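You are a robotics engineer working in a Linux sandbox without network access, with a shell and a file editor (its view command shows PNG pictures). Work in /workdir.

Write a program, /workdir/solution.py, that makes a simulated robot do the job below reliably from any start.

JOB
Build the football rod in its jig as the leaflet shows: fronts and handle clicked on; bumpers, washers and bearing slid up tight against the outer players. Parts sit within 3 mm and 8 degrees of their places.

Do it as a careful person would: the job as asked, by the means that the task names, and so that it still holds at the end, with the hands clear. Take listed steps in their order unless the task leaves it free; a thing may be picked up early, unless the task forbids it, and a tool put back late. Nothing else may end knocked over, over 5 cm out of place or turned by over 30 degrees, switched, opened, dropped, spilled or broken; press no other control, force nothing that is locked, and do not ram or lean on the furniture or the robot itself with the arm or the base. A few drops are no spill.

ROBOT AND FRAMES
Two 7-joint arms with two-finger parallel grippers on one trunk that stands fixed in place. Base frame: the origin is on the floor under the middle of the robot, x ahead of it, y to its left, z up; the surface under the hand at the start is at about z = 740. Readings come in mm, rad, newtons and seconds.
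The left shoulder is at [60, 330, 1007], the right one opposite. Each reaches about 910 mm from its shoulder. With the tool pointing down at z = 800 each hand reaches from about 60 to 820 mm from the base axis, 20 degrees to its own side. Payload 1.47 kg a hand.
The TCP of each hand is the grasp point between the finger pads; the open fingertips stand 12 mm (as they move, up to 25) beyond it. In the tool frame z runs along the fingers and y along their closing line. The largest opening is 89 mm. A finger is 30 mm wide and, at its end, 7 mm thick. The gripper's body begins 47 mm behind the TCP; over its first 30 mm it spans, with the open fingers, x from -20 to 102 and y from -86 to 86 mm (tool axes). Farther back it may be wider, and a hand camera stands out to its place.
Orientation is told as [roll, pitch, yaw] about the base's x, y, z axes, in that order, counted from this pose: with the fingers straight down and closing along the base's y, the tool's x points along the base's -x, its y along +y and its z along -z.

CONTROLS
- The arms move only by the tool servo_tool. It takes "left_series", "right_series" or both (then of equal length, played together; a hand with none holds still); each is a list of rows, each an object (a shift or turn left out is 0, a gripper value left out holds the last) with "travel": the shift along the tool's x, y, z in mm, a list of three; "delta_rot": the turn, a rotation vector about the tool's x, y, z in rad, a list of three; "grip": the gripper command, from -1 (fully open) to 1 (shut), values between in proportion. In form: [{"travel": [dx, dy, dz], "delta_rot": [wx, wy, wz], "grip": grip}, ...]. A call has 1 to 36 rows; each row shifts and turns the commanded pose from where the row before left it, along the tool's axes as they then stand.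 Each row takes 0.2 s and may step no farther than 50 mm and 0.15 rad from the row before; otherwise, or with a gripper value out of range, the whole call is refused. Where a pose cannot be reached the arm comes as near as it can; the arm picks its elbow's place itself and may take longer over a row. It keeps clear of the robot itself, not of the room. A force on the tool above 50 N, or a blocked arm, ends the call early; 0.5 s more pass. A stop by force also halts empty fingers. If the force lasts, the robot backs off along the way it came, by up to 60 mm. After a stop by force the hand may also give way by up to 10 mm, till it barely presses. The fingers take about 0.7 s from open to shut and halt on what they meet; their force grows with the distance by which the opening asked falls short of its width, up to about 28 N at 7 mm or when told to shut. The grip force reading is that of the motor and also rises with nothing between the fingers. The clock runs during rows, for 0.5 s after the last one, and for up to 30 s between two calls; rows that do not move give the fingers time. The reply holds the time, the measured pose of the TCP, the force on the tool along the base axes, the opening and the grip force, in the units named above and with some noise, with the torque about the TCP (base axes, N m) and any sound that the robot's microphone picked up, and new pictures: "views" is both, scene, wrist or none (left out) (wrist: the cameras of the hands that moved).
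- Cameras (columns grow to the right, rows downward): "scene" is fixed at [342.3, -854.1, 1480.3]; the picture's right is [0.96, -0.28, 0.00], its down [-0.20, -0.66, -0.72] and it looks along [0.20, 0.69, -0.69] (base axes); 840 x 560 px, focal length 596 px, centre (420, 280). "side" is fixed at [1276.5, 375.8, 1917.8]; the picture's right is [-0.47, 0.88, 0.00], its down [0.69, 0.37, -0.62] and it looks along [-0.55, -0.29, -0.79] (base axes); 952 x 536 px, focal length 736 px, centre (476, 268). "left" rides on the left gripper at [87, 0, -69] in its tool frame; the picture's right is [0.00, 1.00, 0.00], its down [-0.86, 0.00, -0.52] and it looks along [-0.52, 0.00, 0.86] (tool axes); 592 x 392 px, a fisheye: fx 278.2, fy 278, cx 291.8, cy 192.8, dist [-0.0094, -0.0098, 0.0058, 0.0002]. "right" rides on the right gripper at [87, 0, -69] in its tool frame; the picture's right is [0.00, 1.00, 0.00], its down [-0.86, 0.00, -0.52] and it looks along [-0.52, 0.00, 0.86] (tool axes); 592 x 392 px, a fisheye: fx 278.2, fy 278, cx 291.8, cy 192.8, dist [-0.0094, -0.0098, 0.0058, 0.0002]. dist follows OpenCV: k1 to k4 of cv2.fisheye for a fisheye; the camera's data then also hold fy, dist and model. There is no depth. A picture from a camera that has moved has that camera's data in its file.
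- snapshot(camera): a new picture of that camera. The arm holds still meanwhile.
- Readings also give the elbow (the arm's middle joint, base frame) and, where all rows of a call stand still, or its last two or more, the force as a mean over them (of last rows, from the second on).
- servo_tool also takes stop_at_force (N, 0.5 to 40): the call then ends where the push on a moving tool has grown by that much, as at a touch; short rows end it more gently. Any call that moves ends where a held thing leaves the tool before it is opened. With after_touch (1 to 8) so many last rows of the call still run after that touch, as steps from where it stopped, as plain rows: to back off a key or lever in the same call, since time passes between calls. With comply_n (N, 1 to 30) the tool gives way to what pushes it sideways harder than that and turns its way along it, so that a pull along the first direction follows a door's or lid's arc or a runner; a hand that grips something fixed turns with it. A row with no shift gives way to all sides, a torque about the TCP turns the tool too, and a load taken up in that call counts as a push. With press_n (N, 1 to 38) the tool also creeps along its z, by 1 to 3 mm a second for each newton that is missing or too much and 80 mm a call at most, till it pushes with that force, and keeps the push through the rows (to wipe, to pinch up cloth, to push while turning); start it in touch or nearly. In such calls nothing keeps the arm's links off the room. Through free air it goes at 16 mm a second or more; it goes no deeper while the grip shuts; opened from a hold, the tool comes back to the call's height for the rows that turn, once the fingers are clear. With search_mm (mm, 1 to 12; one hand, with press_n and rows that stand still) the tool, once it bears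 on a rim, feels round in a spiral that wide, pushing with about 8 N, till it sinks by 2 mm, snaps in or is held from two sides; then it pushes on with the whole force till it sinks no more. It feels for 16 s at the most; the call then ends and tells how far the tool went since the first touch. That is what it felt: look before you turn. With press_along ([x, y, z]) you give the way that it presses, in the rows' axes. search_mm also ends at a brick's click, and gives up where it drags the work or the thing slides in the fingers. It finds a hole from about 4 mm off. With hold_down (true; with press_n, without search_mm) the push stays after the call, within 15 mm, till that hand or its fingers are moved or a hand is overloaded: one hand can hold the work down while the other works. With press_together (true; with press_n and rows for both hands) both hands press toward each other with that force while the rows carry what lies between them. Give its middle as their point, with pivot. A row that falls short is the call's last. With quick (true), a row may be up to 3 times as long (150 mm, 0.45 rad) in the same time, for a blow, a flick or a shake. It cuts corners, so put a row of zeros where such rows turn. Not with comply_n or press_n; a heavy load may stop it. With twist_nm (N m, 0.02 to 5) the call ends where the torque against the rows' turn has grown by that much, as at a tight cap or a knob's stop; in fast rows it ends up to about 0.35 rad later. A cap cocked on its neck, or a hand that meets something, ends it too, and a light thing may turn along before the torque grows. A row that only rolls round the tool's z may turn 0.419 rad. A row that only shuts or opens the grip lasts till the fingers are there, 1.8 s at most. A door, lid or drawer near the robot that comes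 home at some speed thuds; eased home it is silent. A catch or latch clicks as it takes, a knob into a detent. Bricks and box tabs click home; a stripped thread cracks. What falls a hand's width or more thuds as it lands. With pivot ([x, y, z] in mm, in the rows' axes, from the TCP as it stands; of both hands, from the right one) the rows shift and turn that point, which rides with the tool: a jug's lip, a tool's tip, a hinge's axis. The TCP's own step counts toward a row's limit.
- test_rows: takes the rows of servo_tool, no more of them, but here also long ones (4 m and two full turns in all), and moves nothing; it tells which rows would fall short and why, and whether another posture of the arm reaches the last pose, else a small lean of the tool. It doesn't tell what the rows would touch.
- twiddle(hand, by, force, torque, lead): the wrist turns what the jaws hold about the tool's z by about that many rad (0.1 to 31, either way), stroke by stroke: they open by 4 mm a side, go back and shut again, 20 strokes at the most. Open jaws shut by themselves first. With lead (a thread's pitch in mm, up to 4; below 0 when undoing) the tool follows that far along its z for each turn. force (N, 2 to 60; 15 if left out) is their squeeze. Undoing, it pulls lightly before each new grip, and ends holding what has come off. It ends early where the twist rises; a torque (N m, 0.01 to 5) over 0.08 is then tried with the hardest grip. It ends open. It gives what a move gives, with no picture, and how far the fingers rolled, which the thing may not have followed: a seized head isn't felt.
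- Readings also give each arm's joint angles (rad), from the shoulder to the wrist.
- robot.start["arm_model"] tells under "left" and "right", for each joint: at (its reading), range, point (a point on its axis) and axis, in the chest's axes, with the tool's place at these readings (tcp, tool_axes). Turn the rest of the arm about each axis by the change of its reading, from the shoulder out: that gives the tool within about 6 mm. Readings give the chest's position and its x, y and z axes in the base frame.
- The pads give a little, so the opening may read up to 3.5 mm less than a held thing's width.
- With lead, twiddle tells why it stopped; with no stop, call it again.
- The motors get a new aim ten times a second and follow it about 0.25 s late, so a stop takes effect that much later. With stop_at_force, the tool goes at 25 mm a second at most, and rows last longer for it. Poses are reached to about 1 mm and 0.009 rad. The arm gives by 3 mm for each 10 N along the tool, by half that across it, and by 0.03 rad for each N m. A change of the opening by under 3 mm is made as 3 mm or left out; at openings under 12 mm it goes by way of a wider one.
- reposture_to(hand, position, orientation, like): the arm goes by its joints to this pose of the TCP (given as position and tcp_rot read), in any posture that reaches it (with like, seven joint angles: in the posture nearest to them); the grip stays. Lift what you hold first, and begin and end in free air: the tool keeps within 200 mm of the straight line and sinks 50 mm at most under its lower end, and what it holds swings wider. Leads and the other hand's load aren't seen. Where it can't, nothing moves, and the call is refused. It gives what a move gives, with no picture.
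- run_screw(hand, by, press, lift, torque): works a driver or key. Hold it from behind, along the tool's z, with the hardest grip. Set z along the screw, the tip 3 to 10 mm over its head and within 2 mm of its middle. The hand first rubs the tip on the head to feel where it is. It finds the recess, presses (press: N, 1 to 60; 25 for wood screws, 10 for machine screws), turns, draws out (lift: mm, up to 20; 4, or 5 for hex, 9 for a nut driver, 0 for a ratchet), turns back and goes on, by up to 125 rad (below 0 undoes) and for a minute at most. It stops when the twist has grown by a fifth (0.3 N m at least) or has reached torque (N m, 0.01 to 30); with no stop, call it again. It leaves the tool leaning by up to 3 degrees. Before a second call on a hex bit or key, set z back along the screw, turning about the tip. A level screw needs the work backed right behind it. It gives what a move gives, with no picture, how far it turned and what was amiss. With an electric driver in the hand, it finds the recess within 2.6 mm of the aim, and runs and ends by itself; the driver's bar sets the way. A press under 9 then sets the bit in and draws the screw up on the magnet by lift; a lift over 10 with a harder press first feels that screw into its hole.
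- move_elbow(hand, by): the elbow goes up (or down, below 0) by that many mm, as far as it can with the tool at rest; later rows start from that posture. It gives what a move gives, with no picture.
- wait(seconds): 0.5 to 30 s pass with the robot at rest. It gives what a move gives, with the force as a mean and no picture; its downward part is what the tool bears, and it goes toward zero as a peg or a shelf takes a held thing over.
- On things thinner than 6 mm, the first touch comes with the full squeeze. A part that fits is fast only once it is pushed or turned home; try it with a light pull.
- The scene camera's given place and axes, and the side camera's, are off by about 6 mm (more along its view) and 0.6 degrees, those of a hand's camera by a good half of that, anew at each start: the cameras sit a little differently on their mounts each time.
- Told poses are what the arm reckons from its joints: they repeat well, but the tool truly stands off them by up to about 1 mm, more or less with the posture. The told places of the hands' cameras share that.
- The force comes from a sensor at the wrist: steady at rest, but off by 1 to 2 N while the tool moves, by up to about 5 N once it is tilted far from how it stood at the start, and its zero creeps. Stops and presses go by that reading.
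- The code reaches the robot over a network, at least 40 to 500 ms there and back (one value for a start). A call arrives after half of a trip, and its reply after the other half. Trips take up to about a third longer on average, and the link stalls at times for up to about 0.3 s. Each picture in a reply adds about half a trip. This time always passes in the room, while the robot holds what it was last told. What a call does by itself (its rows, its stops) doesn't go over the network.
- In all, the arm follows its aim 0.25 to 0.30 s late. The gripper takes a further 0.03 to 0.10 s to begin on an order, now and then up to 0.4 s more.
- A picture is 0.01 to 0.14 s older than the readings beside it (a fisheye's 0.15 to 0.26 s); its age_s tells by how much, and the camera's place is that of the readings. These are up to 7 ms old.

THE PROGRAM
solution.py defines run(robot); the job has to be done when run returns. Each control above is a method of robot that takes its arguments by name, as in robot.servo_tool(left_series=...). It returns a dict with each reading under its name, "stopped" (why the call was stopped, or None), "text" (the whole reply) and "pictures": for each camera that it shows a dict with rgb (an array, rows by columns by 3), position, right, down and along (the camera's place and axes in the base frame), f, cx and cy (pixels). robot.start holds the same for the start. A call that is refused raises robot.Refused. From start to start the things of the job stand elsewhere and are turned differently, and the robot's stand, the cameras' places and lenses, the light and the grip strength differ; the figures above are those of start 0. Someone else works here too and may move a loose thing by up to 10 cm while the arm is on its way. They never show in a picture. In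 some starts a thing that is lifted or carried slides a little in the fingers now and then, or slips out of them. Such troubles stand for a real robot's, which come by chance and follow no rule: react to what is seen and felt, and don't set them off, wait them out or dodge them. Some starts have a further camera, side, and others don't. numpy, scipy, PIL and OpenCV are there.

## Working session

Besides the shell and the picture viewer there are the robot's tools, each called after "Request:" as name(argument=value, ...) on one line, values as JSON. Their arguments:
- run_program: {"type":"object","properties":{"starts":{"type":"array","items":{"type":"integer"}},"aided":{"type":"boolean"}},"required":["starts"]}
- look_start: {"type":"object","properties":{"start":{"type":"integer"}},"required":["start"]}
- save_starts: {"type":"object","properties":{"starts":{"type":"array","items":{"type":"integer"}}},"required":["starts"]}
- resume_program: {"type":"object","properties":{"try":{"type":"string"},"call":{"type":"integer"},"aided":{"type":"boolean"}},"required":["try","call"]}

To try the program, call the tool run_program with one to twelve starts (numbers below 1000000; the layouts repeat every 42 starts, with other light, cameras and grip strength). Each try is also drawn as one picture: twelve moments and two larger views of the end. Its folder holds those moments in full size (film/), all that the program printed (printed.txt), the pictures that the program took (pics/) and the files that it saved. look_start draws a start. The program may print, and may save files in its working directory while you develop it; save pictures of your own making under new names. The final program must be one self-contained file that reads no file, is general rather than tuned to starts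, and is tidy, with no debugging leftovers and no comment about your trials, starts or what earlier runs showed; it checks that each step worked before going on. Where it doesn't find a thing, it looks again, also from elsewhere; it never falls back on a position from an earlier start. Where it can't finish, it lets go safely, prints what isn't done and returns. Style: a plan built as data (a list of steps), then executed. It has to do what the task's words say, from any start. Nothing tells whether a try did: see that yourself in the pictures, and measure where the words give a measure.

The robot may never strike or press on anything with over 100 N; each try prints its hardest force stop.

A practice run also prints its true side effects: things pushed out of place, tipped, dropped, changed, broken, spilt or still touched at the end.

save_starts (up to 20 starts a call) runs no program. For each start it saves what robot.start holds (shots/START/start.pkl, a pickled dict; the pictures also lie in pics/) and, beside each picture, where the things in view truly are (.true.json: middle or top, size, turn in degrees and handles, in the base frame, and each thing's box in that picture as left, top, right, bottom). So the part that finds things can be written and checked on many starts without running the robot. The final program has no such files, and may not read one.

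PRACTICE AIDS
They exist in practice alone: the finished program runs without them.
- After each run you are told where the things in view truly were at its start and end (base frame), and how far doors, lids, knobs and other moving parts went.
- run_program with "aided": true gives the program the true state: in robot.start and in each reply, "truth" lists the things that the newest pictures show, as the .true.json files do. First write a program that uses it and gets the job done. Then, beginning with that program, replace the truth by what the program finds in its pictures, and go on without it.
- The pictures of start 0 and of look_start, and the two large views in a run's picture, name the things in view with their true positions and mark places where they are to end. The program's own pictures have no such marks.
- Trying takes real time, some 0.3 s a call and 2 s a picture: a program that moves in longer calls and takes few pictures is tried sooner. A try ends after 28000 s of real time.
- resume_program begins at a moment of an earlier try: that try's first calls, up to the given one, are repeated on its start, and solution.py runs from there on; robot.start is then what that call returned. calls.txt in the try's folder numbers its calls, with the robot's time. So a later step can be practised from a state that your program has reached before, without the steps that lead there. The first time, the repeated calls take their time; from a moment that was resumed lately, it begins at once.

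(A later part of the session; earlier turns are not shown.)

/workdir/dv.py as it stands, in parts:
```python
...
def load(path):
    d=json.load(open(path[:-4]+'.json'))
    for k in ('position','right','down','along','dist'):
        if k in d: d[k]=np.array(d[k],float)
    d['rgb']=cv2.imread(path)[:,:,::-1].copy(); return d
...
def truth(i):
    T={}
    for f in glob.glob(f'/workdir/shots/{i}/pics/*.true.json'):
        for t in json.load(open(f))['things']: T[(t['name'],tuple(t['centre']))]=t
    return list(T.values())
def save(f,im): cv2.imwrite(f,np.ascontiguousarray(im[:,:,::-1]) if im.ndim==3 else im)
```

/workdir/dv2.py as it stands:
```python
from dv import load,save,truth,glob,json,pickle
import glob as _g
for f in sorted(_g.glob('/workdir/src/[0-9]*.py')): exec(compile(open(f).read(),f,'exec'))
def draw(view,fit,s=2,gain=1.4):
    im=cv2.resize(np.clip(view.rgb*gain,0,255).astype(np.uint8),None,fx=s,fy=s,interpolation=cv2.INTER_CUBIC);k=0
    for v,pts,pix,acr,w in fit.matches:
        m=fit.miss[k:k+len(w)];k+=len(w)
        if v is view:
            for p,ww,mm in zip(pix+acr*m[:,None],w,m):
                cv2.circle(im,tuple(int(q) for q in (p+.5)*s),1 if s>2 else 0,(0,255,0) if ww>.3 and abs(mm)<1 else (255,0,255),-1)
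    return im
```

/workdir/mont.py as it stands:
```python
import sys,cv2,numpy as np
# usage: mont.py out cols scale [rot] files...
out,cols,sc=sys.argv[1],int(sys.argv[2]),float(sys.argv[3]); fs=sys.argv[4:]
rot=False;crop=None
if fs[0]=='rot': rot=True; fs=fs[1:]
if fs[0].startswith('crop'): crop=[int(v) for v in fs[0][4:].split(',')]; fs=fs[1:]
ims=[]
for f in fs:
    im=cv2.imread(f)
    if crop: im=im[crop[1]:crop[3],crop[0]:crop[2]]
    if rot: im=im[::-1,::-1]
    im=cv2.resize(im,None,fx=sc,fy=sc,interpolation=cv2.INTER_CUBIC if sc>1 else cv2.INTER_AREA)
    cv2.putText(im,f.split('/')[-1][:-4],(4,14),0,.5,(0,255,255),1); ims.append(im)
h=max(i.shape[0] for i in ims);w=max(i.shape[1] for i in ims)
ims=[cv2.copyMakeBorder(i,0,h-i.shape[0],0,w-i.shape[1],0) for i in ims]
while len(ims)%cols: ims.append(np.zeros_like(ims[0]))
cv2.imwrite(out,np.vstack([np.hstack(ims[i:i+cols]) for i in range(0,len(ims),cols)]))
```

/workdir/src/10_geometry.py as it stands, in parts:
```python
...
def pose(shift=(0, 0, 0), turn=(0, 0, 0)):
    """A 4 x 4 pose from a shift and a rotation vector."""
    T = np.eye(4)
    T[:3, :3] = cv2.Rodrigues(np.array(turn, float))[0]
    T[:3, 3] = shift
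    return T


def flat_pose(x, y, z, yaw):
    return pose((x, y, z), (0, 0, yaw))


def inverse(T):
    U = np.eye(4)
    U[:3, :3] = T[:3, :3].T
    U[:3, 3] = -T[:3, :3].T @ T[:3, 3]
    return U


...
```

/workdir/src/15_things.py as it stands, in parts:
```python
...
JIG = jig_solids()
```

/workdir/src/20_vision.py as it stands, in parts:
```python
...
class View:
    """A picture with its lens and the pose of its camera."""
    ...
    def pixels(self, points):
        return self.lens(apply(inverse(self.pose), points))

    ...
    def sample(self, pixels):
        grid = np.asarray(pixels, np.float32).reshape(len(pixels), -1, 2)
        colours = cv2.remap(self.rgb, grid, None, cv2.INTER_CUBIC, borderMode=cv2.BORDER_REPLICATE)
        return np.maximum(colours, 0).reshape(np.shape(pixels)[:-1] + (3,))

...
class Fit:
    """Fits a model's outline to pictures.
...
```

View /workdir/tmp/a.png

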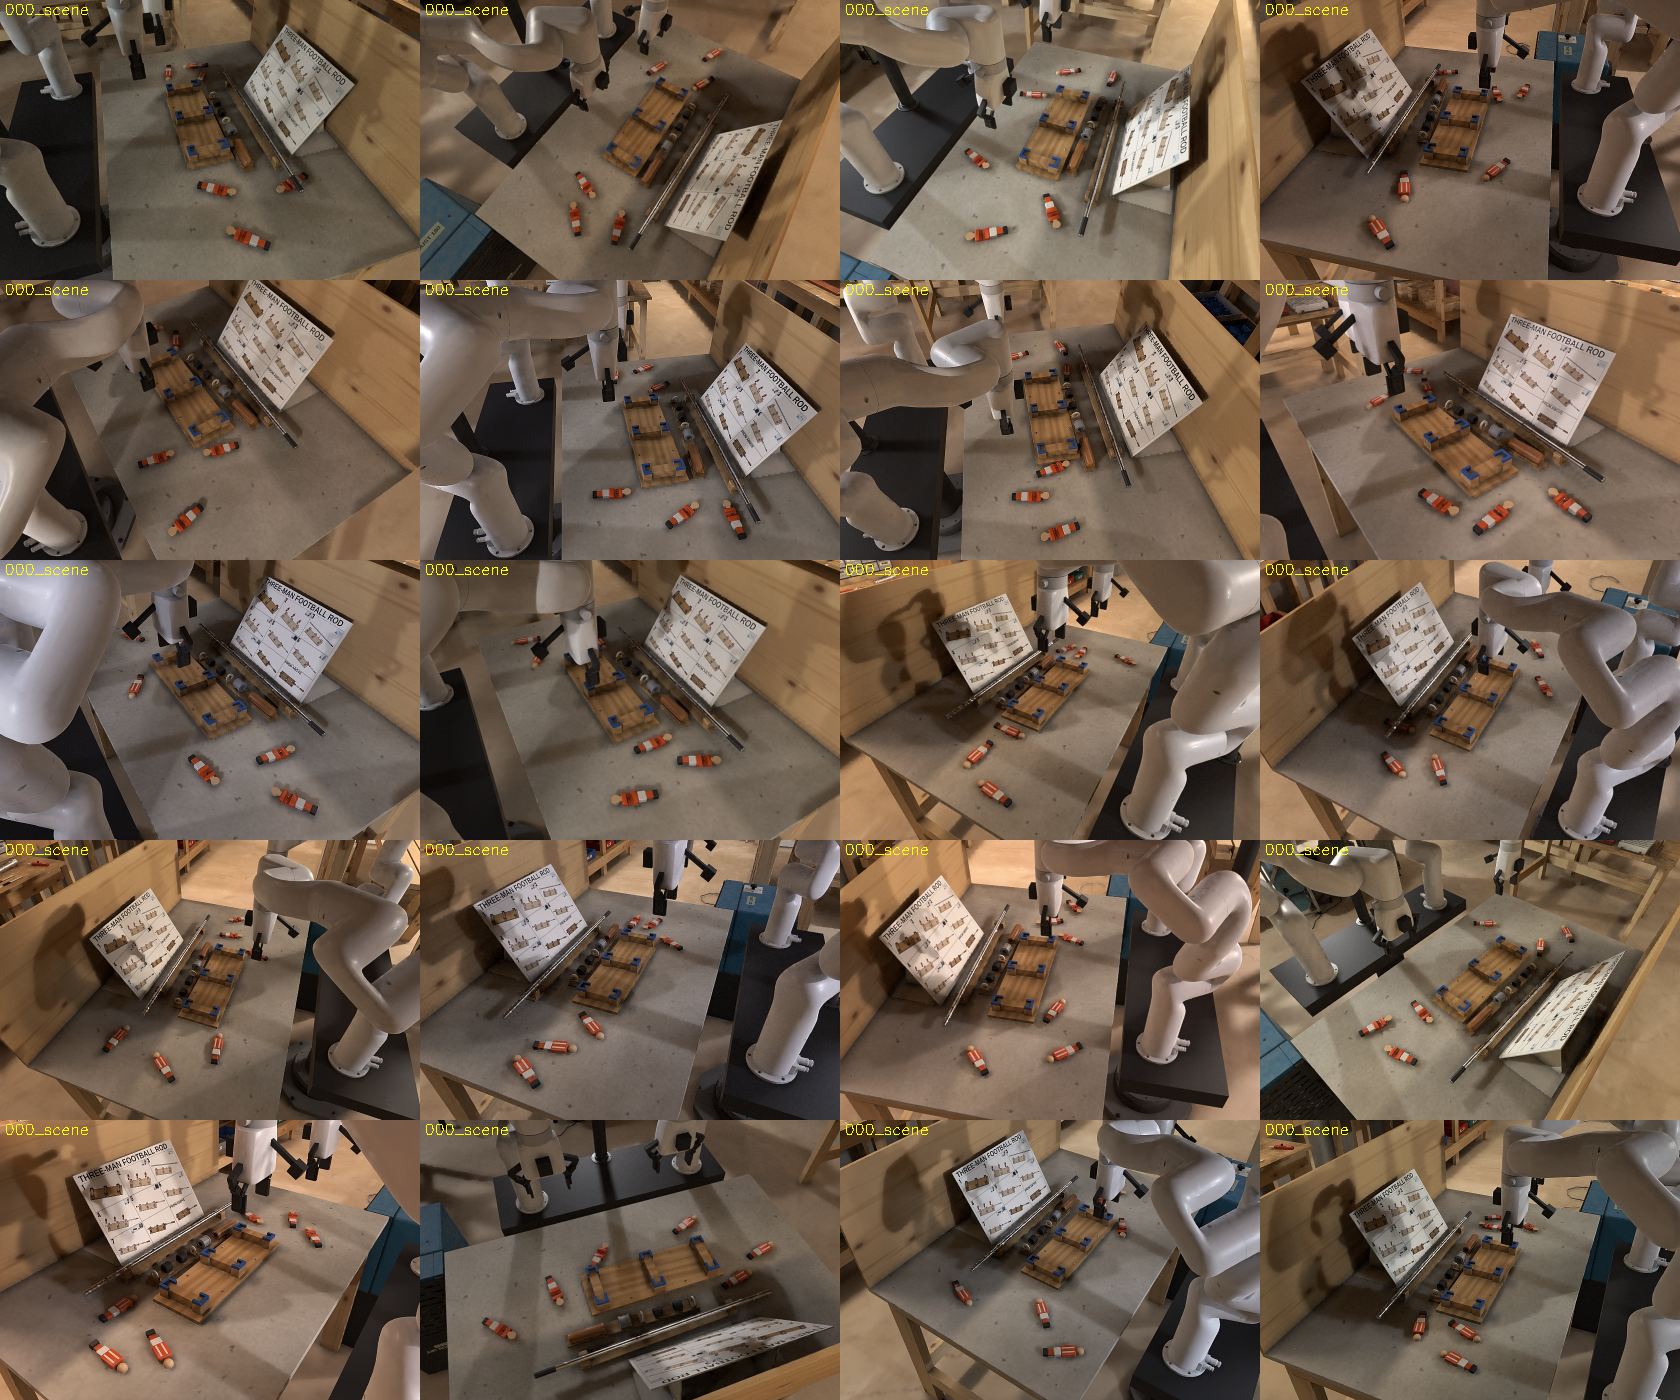

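```bash
cd /workdir; ls -l --time-style=full-iso t6.py t7.py runs/011_start0/printed.txt runs/012_start0/printed.txt | cut -c30-; P=runs/008_start0/pics; ls $P/*.png | tail -12 | xargs -n1 basename | tr '\n' ' '; python mont.py tmp/a.png 4 1.6 crop170,40,420,300 $(ls $P/*.png | tail -9); cat m5.py | head -70
```

```text
2 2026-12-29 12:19:11.459460764 +0000 runs/011_start0/printed.txt
4 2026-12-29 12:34:15.447493804 +0000 runs/012_start0/printed.txt
1 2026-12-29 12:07:12.116662345 +0000 t6.py
6 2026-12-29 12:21:54.755578866 +0000 t7.py
087_right.png 106_right.png 113_right.png 117_right.png 121_left.png 122_right.png 125_left.png 126_right.png 134_left.png 135_right.png 140_left.png 141_right.png from dv2 import *
import ba
def player(g,front):
    # z from the parting face
    sg=1 if front else -1; z0=0 if front else 14
    def sl(xs,hw,h,r,rt,col):
        lay=[(0,0)]+[(h-rt+rt*np.sin(a),rt*(1-np.cos(a))) for a in (0,.6,1.1,np.pi/2)]
        return slab(xs,hw,[(z0+sg*z,i) for z,i in lay],r,col)
    S=[sl((g['x0'],g['x1']),g['wf'],g['hf'],1.5,1.5,'black'),sl((g['x1']-2,g['x2']+2),g['wl'],g['hl'],1.5,1.5,'orange'),sl((g['x2'],g['x3']+1),g['ws'],g['hs'],2,2,'white'),
       sl((g['x3'],g['x4']),g['wt'],g['ht'],g['rt'],g['rt'],'orange')]
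    pts=[(g['xh']+g['rh']*np.cos(e)*np.cos(a),g['rh']*np.cos(e)*np.sin(a),z0+sg*g['hh']*np.sin(e)) for e in np.linspace(0,np.pi/2,6) for a in np.arange(24)*np.pi/12]
    S.append(Solid(np.array(pts),'tan'));S.append(sl((g['x4']-1,40),6,6,1,1,'tan'))
    return S
g0=dict(x0=-60,x1=-47,x2=-30,x3=-10,x4=32,xh=47.5,rh=11.5,hh=11.5,wf=10,hf=13,wl=8.5,hl=8,ws=12,hs=11,wt=16,ht=14,rt=4)
def opt(V,g,front,P,skip=('x4',)):
    def go(g,radii):
        f=Fit(V,player(g,front),lambda x,v:inverse(v.pose)@P@flat_pose(*x),[3,3,.1,.03],radii)
        w=np.concatenate([m[4] for m in f.matches]);return f,np.sum(w*np.minimum(f.miss**2,2))/w.sum()
    f,c=go(g,(8,5,3,2));P=P@flat_pose(*f.x);print(c,f.agreement,f.x)
    for it in range(4):
        for k in g:
            if k in skip: continue
            cs=[go({**g,k:g[k]+d},(3,))[1] for d in (-.5,0,.5)]
            d=.5*(cs[0]-cs[2])/2/max(cs[0]+cs[2]-2*cs[1],1e-4);g[k]=round(float(g[k]+np.clip(d,-.8,.8)),1)
        f,c=go(g,(3,2));P=P@flat_pose(*f.x)
    print(g,c,f.agreement,P[:3,3],np.degrees(yaw_of(P)));return f
D='runs/006_start0/pics/'
e=ba.calib([load(D+f'{n:03d}_left.png') for n in (2,5,7,10,12,15,22)]+[load('shots/0/pics/000_left.png')]);np.save('tmp/M0l.npy',pose(e[:3],e[3:]))
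V=[View(load(D+f'{n:03d}_left.png'),pose(e[:3],e[3:])) for n in (2,5,7,10)]
f=opt(V,dict(g0),True,flat_pose(501,346,740,np.radians(257)))
ims=[draw(v,f,3)[150:750,500:1300] for v in V[:2]]
M=np.load('tmp/M0r.npy')
V=[View(load(p),M) for p in ('runs/004_start0/pics/034_right.png',D+'036_right.png','runs/005_start0/pics/076_right.png','runs/005_start0/pics/086_right.png','runs/005_start0/pics/101_right.png','runs/004_start0/pics/019_right.png')]
f=opt(V,dict(g0),False,flat_pose(517,-341,740,np.radians(-33)))
ims+=[draw(V[0],f,3)[100:700,500:1300],draw(V[1],f,3)[330:930,500:1300]]
save('tmp/a.png',np.vstack([np.hstack(ims[:2]),np.hstack(ims[2:])]))
# gripper outline
ims=[]
Ml=pose(e[:3],e[3:])
for n,yaw,off in ((22,-1.57,15),(24,-1.57,15),(27,-3.14,0)):
    v=View(load(D+f'{n:03d}_left.png'),Ml)
    A,B=np.meshgrid(np.arange(-110,110,.4),np.arange(-110,40,.4))
    im=np.clip(v.sample(v.pixels(np.stack([400+A,np.full_like(A,-40+off),950-B],-1)))*1.6,0,255).astype(np.uint8)
    im[::25,::3]=(255,255,0);im[::3,::25]=(255,255,0);im[275,:]=(255,0,0);im[:,275]=(255,0,0);ims.append(im)
save('tmp/b.png',np.hstack(ims))
```

View /workdir/tmp/a.png

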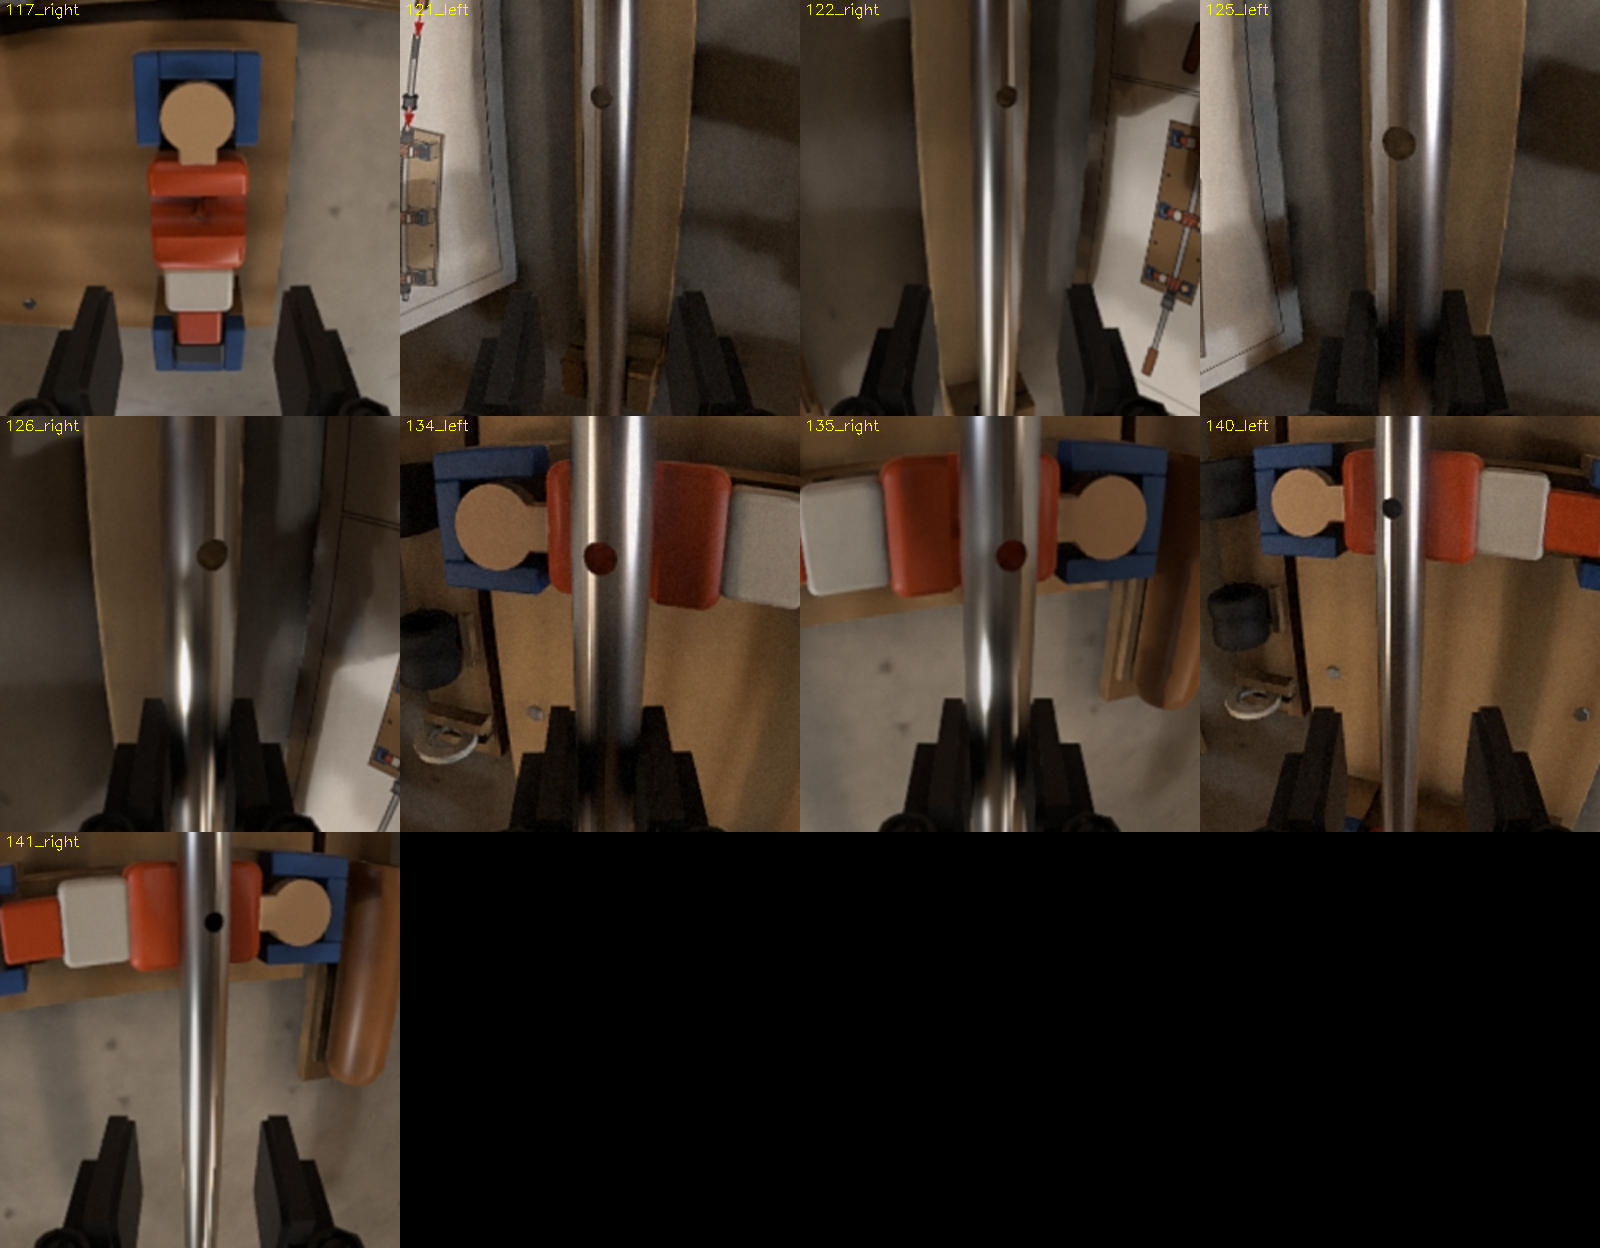

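```bash
cd /workdir; cat m4.py | head -40; cat > m6.py <<'EOF'
from dv2 import *
import time
J0=flat_pose(531.5,-14.5,740,0)
def cal(files):
    V=[View(load(f)) for f in files]
    t=time.time()
    f=Fit(V,JIG,lambda x,v:inverse(v.told@pose(x[4:7],x[7:]))@J0@flat_pose(*x[:4]),[5,5,2,.02,4,4,4,.01,.01,.01],(14,8,5,3,2))
    print(f.x.round(4),f.spread.round(4),f.agreement,f.count,time.time()-t);return pose(f.x[4:7],f.x[7:])
D='runs/008_start0/pics/'
fs=sorted(glob.glob(D+'*left.png'));print(fs[:10])
M=cal(fs[:5]);np.save('tmp/M0l.npy',M)
print(np.load('tmp/M0r.npy').round(4))
EOF
python m6.py; ls runs/011_start0/pics/*.png | xargs -n1 basename | tr '\n' ' ';echo; ls runs/012_start0/pics/*.png | xargs -n1 basename | tr '\n' ' '
```

```text
from dv2 import *
import time
def jig(g):
    S=[]
    for y in (-g['sp'],0,g['sp']):
        for sg,x0 in ((1,g['h0']),(-1,g['f0'])):
            zs=(g['zb'],50)
            for s in (-1,1): S.append(block((sg*x0,sg*g['xo']),(y+s*g['yi'],y+s*g['yo']),zs,'blue'))
            S.append(block((sg*g['xi'],sg*g['xo']),(y-g['yi']-1,y+g['yi']+1),zs,'blue'))
            S.append(block((sg*x0,sg*g['xo']),(y-g['yo'],y+g['yo']),(10,g['zb'])))
        S.append(block((-45,40),(y-14,y+14),(10,g['zb'])))
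    return S
g=dict(sp=186,h0=37.5,f0=42.5,zb=42,yi=11.7,yo=20,xo=69,xi=61)
F=sorted(glob.glob('runs/005_start0/pics/*right.png'))[7:]
e=np.load('tmp/e0r.npy')
V=[View(load(f),pose(e[:3],e[3:])) for f in F]
J=flat_pose(531.3,-14,740,0)
def go(V,g,radii,J,show=False):
    place=lambda x,v: inverse(v.pose@pose(x[:3],x[3:6]))@J@flat_pose(*x[6:10])
    f=Fit(V,jig(g),place,[3]*3+[.006]*3+[5,5,1,.03],radii)
    w=np.concatenate([m[4] for m in f.matches])
    return f,np.sum(w*np.minimum(f.miss**2,1))/w.sum()
t=time.time();f,c=go(V,g,(8,5,3,2),J);print(time.time()-t,f.x.round(3),f.agreement,f.count,c,f.spread.round(3))
J=J@flat_pose(*f.x[6:10])
for v in V: v.pose=v.pose@pose(f.x[:3],f.x[3:6])
for it in range(2):
  for k in g:
    cs=[go(V,{**g,k:g[k]+d},(2,),J)[1] for d in (-.4,0,.4)]
    d=.4*(cs[0]-cs[2])/2/max(cs[0]+cs[2]-2*cs[1],1e-4);g[k]=round(float(g[k]+np.clip(d,-.8,.8)),2)
  f,c=go(V,g,(2,2),J);print(g,c,f.agreement,f.x.round(3))
  J=J@flat_pose(*f.x[6:10])
  for v in V: v.pose=v.pose@pose(f.x[:3],f.x[3:6])
M=inverse(V[0].told)@V[0].pose
print(J[:3,3],yaw_of(J),M[:3,3],turn_of(M));np.save('tmp/M0r.npy',M)
for v in V:
    f1=Fit([v],jig(g),lambda x,v:inverse(v.pose)@J@flat_pose(*x),[3,3,3,.02],(3,2));print(f1.x.round(3),round(f1.agreement,2),f1.count)
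save('tmp/a.png',np.vstack([np.hstack([draw(V[i],f,2)[:500,150:1050] for i in r]) for r in ((0,2),(6,14))]))
['runs/008_start0/pics/000_left.png', 'runs/008_start0/pics/004_left.png', 'runs/008_start0/pics/006_left.png', 'runs/008_start0/pics/009_left.png', 'runs/008_start0/pics/011_left.png', 'runs/008_start0/pics/014_left.png', 'runs/008_start0/pics/016_left.png', 'runs/008_start0/pics/019_left.png', 'runs/008_start0/pics/021_left.png', 'runs/008_start0/pics/024_left.png']
[ 6.7190e-01 -6.9830e-01  3.6410e-01 -1.1000e-03 -2.4949e+00  1.5329e+00
  1.2240e+00  1.5000e-03 -3.5000e-03  1.1000e-03] [0.1213 0.054  0.2396 0.0008 0.1354 0.2312 0.216  0.0008 0.0006 0.0007] 0.947107438016529 1210 0.3216438293457031
[[ 1.0000e+00 -1.7000e-03 -1.5000e-03 -5.0240e-01]
 [ 1.7000e-03  1.0000e+00  6.0000e-04  3.4030e+00]
 [ 1.5000e-03 -6.0000e-04  1.0000e+00 -3.8476e+00]
 [ 0.0000e+00  0.0000e+00  0.0000e+00  1.0000e+00]]
152_left.png 158_left.png 162_left.png 174_left.png 188_left.png 195_left.png 199_left.png 211_left.png 224_left.png 233_left.png 237_left.png 247_left.png 256_left.png 263_left.png 265_left.png 268_left.png 280_left.png 283_left.png 286_left.png 291_right.png 297_right.png 299_right.png 306_right.png 319_right.png 323_right.png 326_right.png 333_left.png 339_left.png 342_left.png 348_left.png 354_left.png 357_left.png 360_left.png 366_right.png 373_right.png 375_right.png 379_right.png 387_right.png 390_right.png 393_right.png 399_right.png 407_right.png 409_right.png 415_right.png 433_right.png 436_right.png 439_right.png 442_right.png 446_right.png 448_right.png 452_right.png 478_right.png 481_right.png 483_right.png 
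445_right.png 454_right.png 456_right.png 460_right.png 466_right.png 468_right.png 472_right.png 478_right.png 480_right.png 482_scene.png 
```

```bash
cd /workdir; cat >> dv2.py <<'EOF'
ML,MR=np.load('/workdir/tmp/M0l.npy'),np.load('/workdir/tmp/M0r.npy')
def V0(run,n):
    f=glob.glob(f'/workdir/runs/{run}_start0/pics/{n:03d}_*.png')[0];return View(load(f),ML if 'left' in f else MR if 'right' in f else None)
def grid(v,cx,cy,z,hx,hy,s=6,step=10,gain=1.8):
    A,B=np.meshgrid(np.arange(hx,-hx,-1/s),np.arange(hy,-hy,-1/s),indexing='ij')
    im=np.clip(v.sample(v.pixels(np.stack([cx+A,cy+B,np.full_like(A,z)],-1)))*gain,0,255).astype(np.uint8)
    for a in np.arange(-hx//step*step+step,hx,step): im[int((hx-a)*s),::4]=(255,0,0) if a==0 else (255,255,0)
    for b in np.arange(-hy//step*step+step,hy,step): im[::4,int((hy-b)*s)]=(255,0,0) if b==0 else (255,255,0)
    return im
def tile(ims,cols,f='/workdir/tmp/a.png'):
    h=max(i.shape[0] for i in ims)+3;w=max(i.shape[1] for i in ims)+3
    ims=[cv2.copyMakeBorder(np.ascontiguousarray(i),0,h-i.shape[0],0,w-i.shape[1],0) for i in ims]
    while len(ims)%cols: ims.append(np.zeros_like(ims[0]))
    save(f,np.vstack([np.hstack(ims[i:i+cols]) for i in range(0,len(ims),cols)]))
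EOF
cat > m7.py <<'EOF'
from dv2 import *
ims=[grid(V0('011',333+6+3+6),545.5,200,795,30,70,5.5,gain=2.5),grid(V0('011',256),640,-17,763,30,70,5.5,gain=2.5),
grid(V0('011',442),640,-122-60,764,30,70,5.5),grid(V0('011',442),640,-237,764,30,70,5.5),
grid(V0('010',455),545,-495,796,30,70,5.5),grid(V0('010',472),545,-495,796,30,70,5.5),
grid(V0('011',407),545.5,-460,796,30,70,5.5),grid(V0('011',268),545.5,230,796,30,70,5.5),
grid(V0('012',480),545.5,-489,795,30,70,5.5),grid(V0('012',480),545.5,-262,796,30,70,5.5)]
tile(ims,2)
EOF
python m7.py
```

```text
(no output)
```

View /workdir/tmp/a.png

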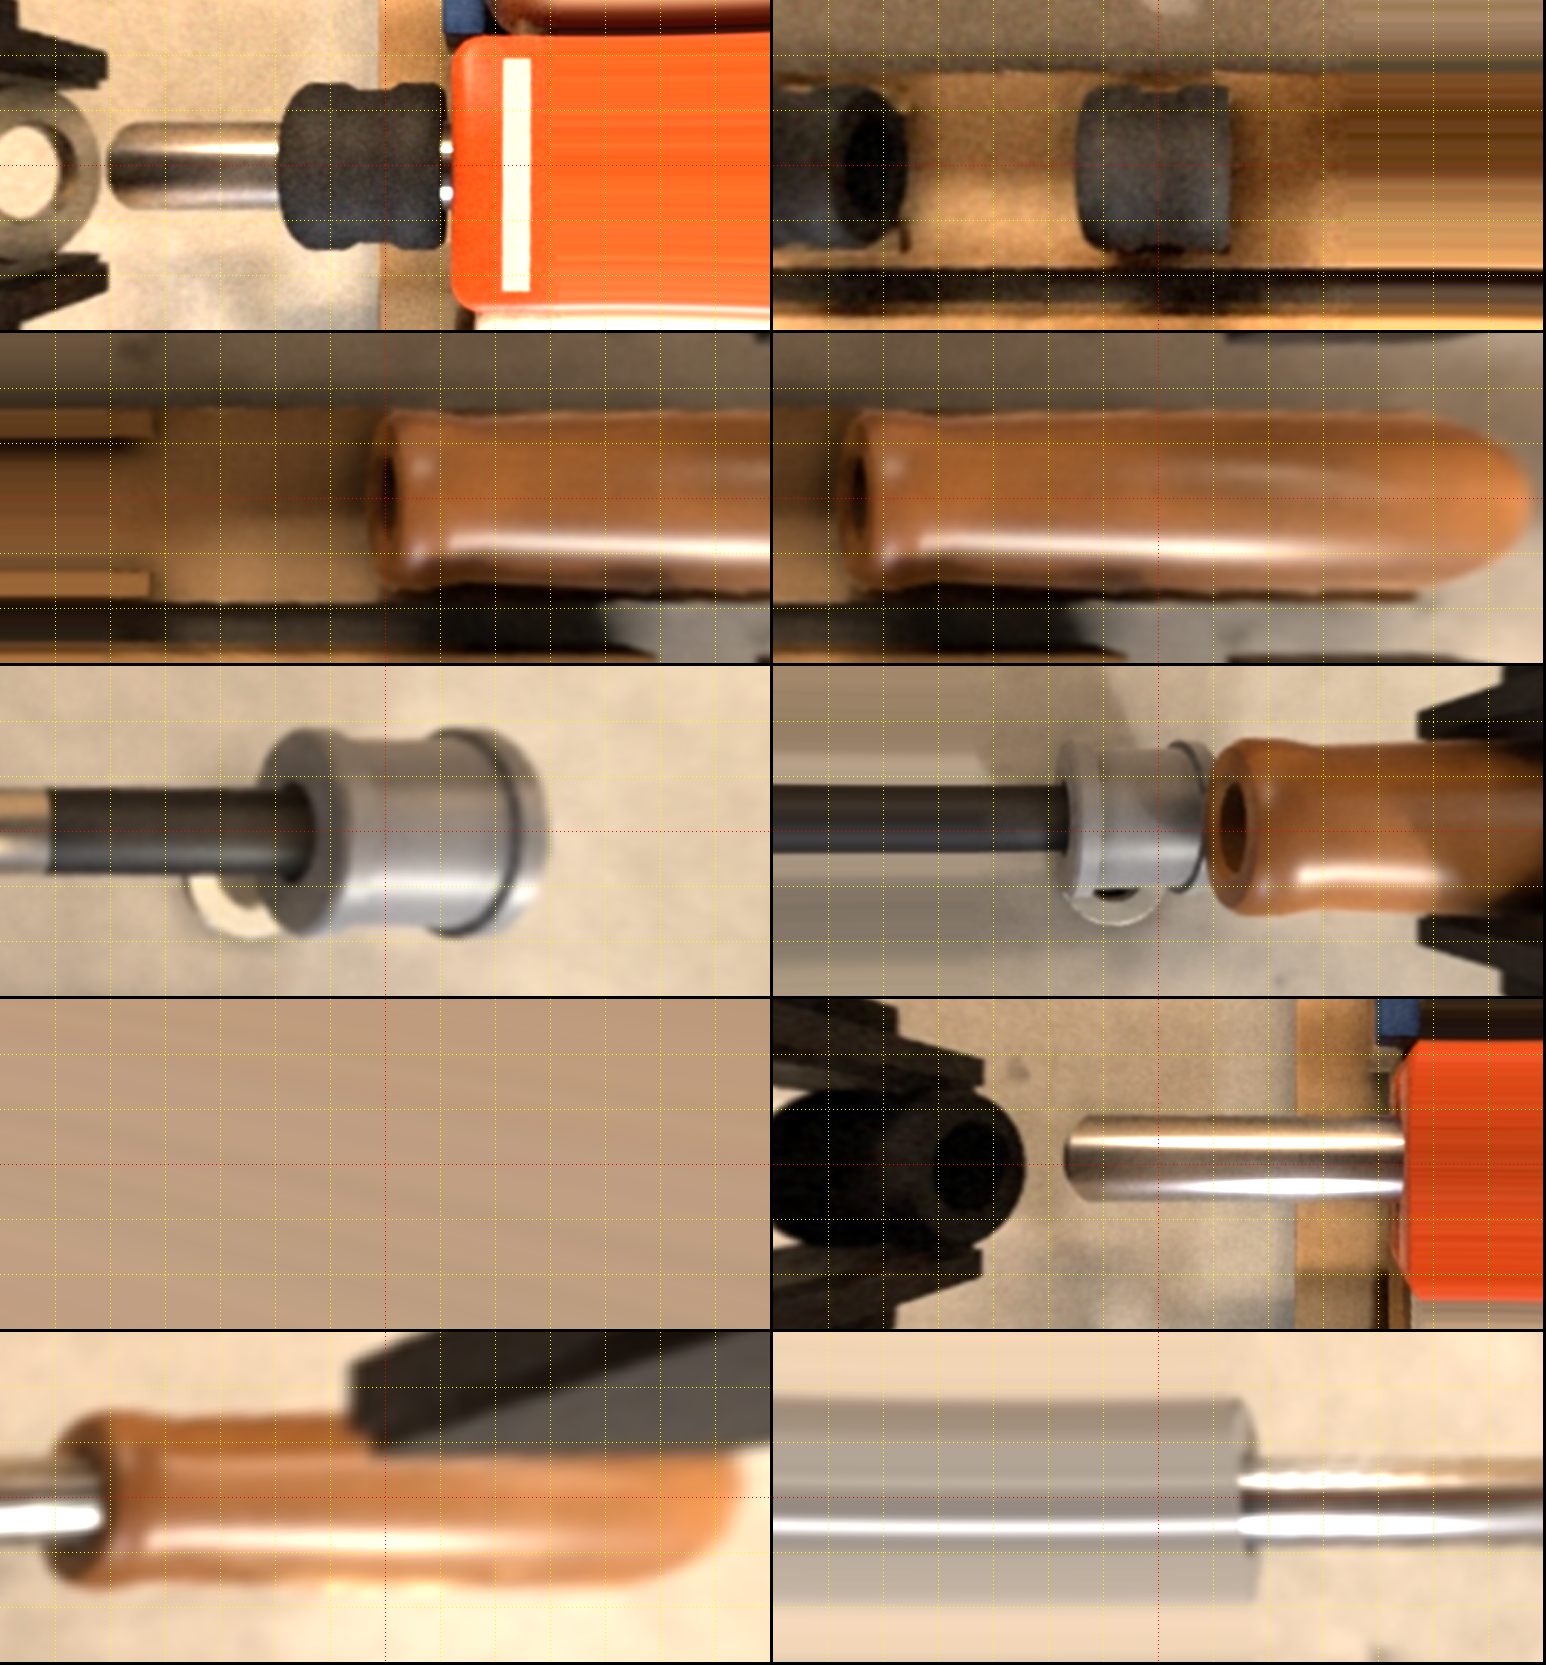

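```bash
cd /workdir; python - <<'EOF'
from dv2 import *
seen=set()
for t in truth(0):
    if t['name'] not in seen: seen.add(t['name']);print({k:v for k,v in t.items() if k not in('box','pixels')})
for i in range(20):
    T={t['name']:t for t in truth(i)}
    r=T['football rod'];l=T.get('football rod leaflet');s=T.get('rod rest')
    print(i,r['centre'],r['yaw'],s and (s['centre'],s['yaw']),l and (l['centre'],l['yaw'],l['size']),T['fittings rack']['centre'],T['fittings rack']['yaw'])
ims=[grid(V0('008',4),532,100,752,130,170,2.4,20),grid(V0('008',11),532,100,752,130,170,2.4,20),
grid(V0('011',333),690,100,748,110,170,2.4,20),grid(V0('011',442),690,-230,748,110,170,2.4,20)]
tile(ims,2)
EOF
```

```text
{'name': 'player back', 'centre': [746.0, -385.0, 747.0], 'size': [34.0, 120.0, 15.0], 'yaw': 106.0, 'tilt': 0, 'foot_top_z': [740.0, 755.0]}
{'name': 'football rod', 'centre': [740.0, -70.0, 772.0], 'size': [16.0, 16.0, 740.0], 'yaw': -179.0, 'tilt': 90, 'foot_top_z': [764.0, 780.0]}
{'name': 'rod washer', 'centre': [640.0, 98.0, 764.0], 'size': [32.0, 32.0, 4.0], 'yaw': -180.0, 'tilt': 90, 'foot_top_z': [747.0, 781.0]}
{'name': 'rod bumper', 'centre': [640.0, 48.0, 763.0], 'size': [30.0, 30.0, 25.0], 'yaw': -180.0, 'tilt': 90, 'foot_top_z': [747.0, 779.0]}
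{'name': 'rod bearing', 'centre': [640.0, -122.0, 767.0], 'size': [38.0, 38.0, 33.0], 'yaw': -180.0, 'tilt': 90, 'foot_top_z': [747.0, 787.0]}
{'name': 'player front', 'centre': [501.0, 346.0, 747.0], 'size': [34.0, 120.0, 14.0], 'yaw': 167.0, 'tilt': 0, 'foot_top_z': [740.0, 754.0]}
{'name': 'rod handle', 'centre': [640.0, -237.0, 764.0], 'size': [32.0, 32.0, 110.0], 'yaw': -180.0, 'tilt': 90, 'foot_top_z': [747.0, 781.0]}
{'name': 'fittings rack', 'centre': [639.0, -92.0, 749.0], 'size': [420.0, 40.0, 18.0], 'yaw': -90.0, 'tilt': 0, 'foot_top_z': [740.0, 758.0]}
{'name': 'rod rest', 'centre': [739.0, -70.0, 756.0], 'size': [500.0, 40.0, 33.0], 'yaw': -89.0, 'tilt': 0, 'foot_top_z': [740.0, 773.0]}
0 [740.0, -70.0, 772.0] -179.0 ([739.0, -70.0, 756.0], -89.0) None [639.0, -92.0, 749.0] -90.0
1 [739.0, -96.0, 772.0] 179.0 None None [648.0, -43.0, 749.0] -89.0
2 [730.0, 62.0, 772.0] -179.0 ([729.0, 62.0, 756.0], -89.0) None [649.0, 109.0, 749.0] -92.0
3 [732.0, 43.0, 772.0] 179.0 ([732.0, 43.0, 756.0], -91.0) None [654.0, -3.0, 749.0] -85.0
4 [788.0, -100.0, 772.0] 178.0 None None [708.0, -116.0, 749.0] -85.0
5 [747.0, -59.0, 772.0] 180.0 None None [668.0, -24.0, 749.0] -95.0
6 [788.0, 36.0, 772.0] 179.0 None None [682.0, -34.0, 749.0] -89.0
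7 [792.0, -42.0, 772.0] 179.0 None None [706.0, -59.0, 749.0] -84.0
8 [739.0, 52.0, 772.0] 180.0 ([739.0, 52.0, 756.0], -90.0) None [656.0, 33.0, 749.0] -85.0
9 [793.0, 14.0, 772.0] -180.0 None None [720.0, 28.0, 749.0] -87.0
10 [728.0, -36.0, 772.0] 178.0 ([728.0, -36.0, 756.0], -92.0) None [647.0, -34.0, 749.0] -89.0
11 [724.0, -17.0, 772.0] -179.0 None None [659.0, -27.0, 749.0] -88.0
12 [778.0, 46.0, 772.0] -179.0 None None [690.0, 112.0, 749.0] -87.0
13 [790.0, 100.0, 772.0] 179.0 None None [702.0, 29.0, 749.0] -88.0
14 [723.0, 31.0, 772.0] -180.0 ([723.0, 31.0, 756.0], -90.0) None [646.0, 3.0, 749.0] -93.0
15 [787.0, 43.0, 772.0] 178.0 None None [704.0, 50.0, 749.0] -92.0
16 [785.0, 2.0, 772.0] 177.0 None None [700.0, 2.0, 749.0] -94.0Traceback (most recent call last):
  File "<stdin>", line 8, in <module>
KeyError: 'fittings rack'
```

View /workdir/tmp/a.png

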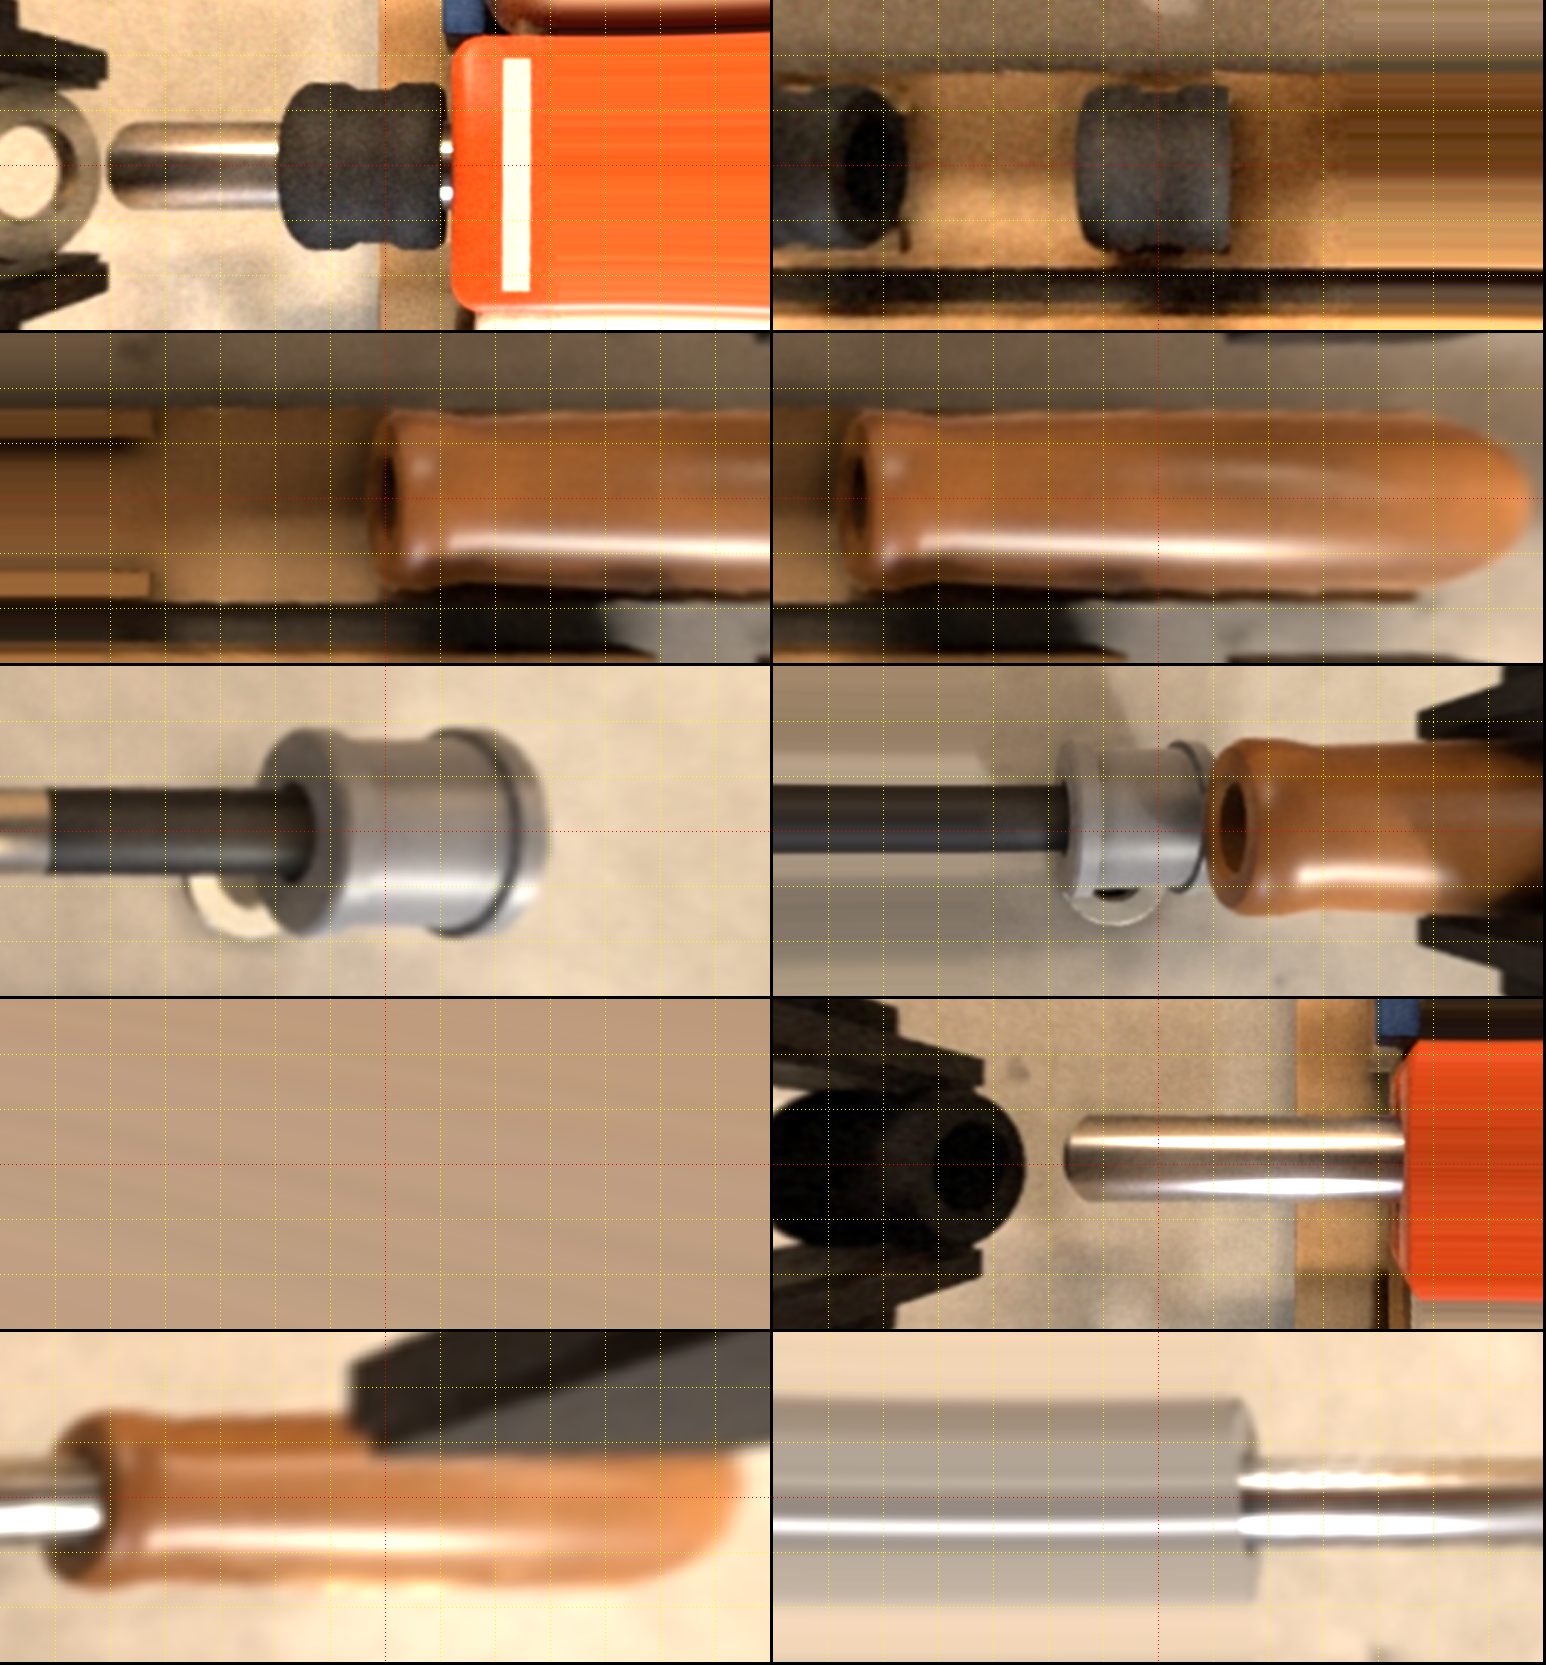

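```bash
cd /workdir; python - <<'EOF'
from dv2 import *
ims=[grid(V0('008',4),532,120,752,110,140,2.4,20),grid(V0('008',117),532,-190,752,110,140,2.4,20),
grid(V0('011',333),720,80,748,110,140,2.4,20),grid(V0('011',442),720,-230,748,110,140,2.4,20)]
tile(ims,2)
EOF
```

```text
(no output)
```

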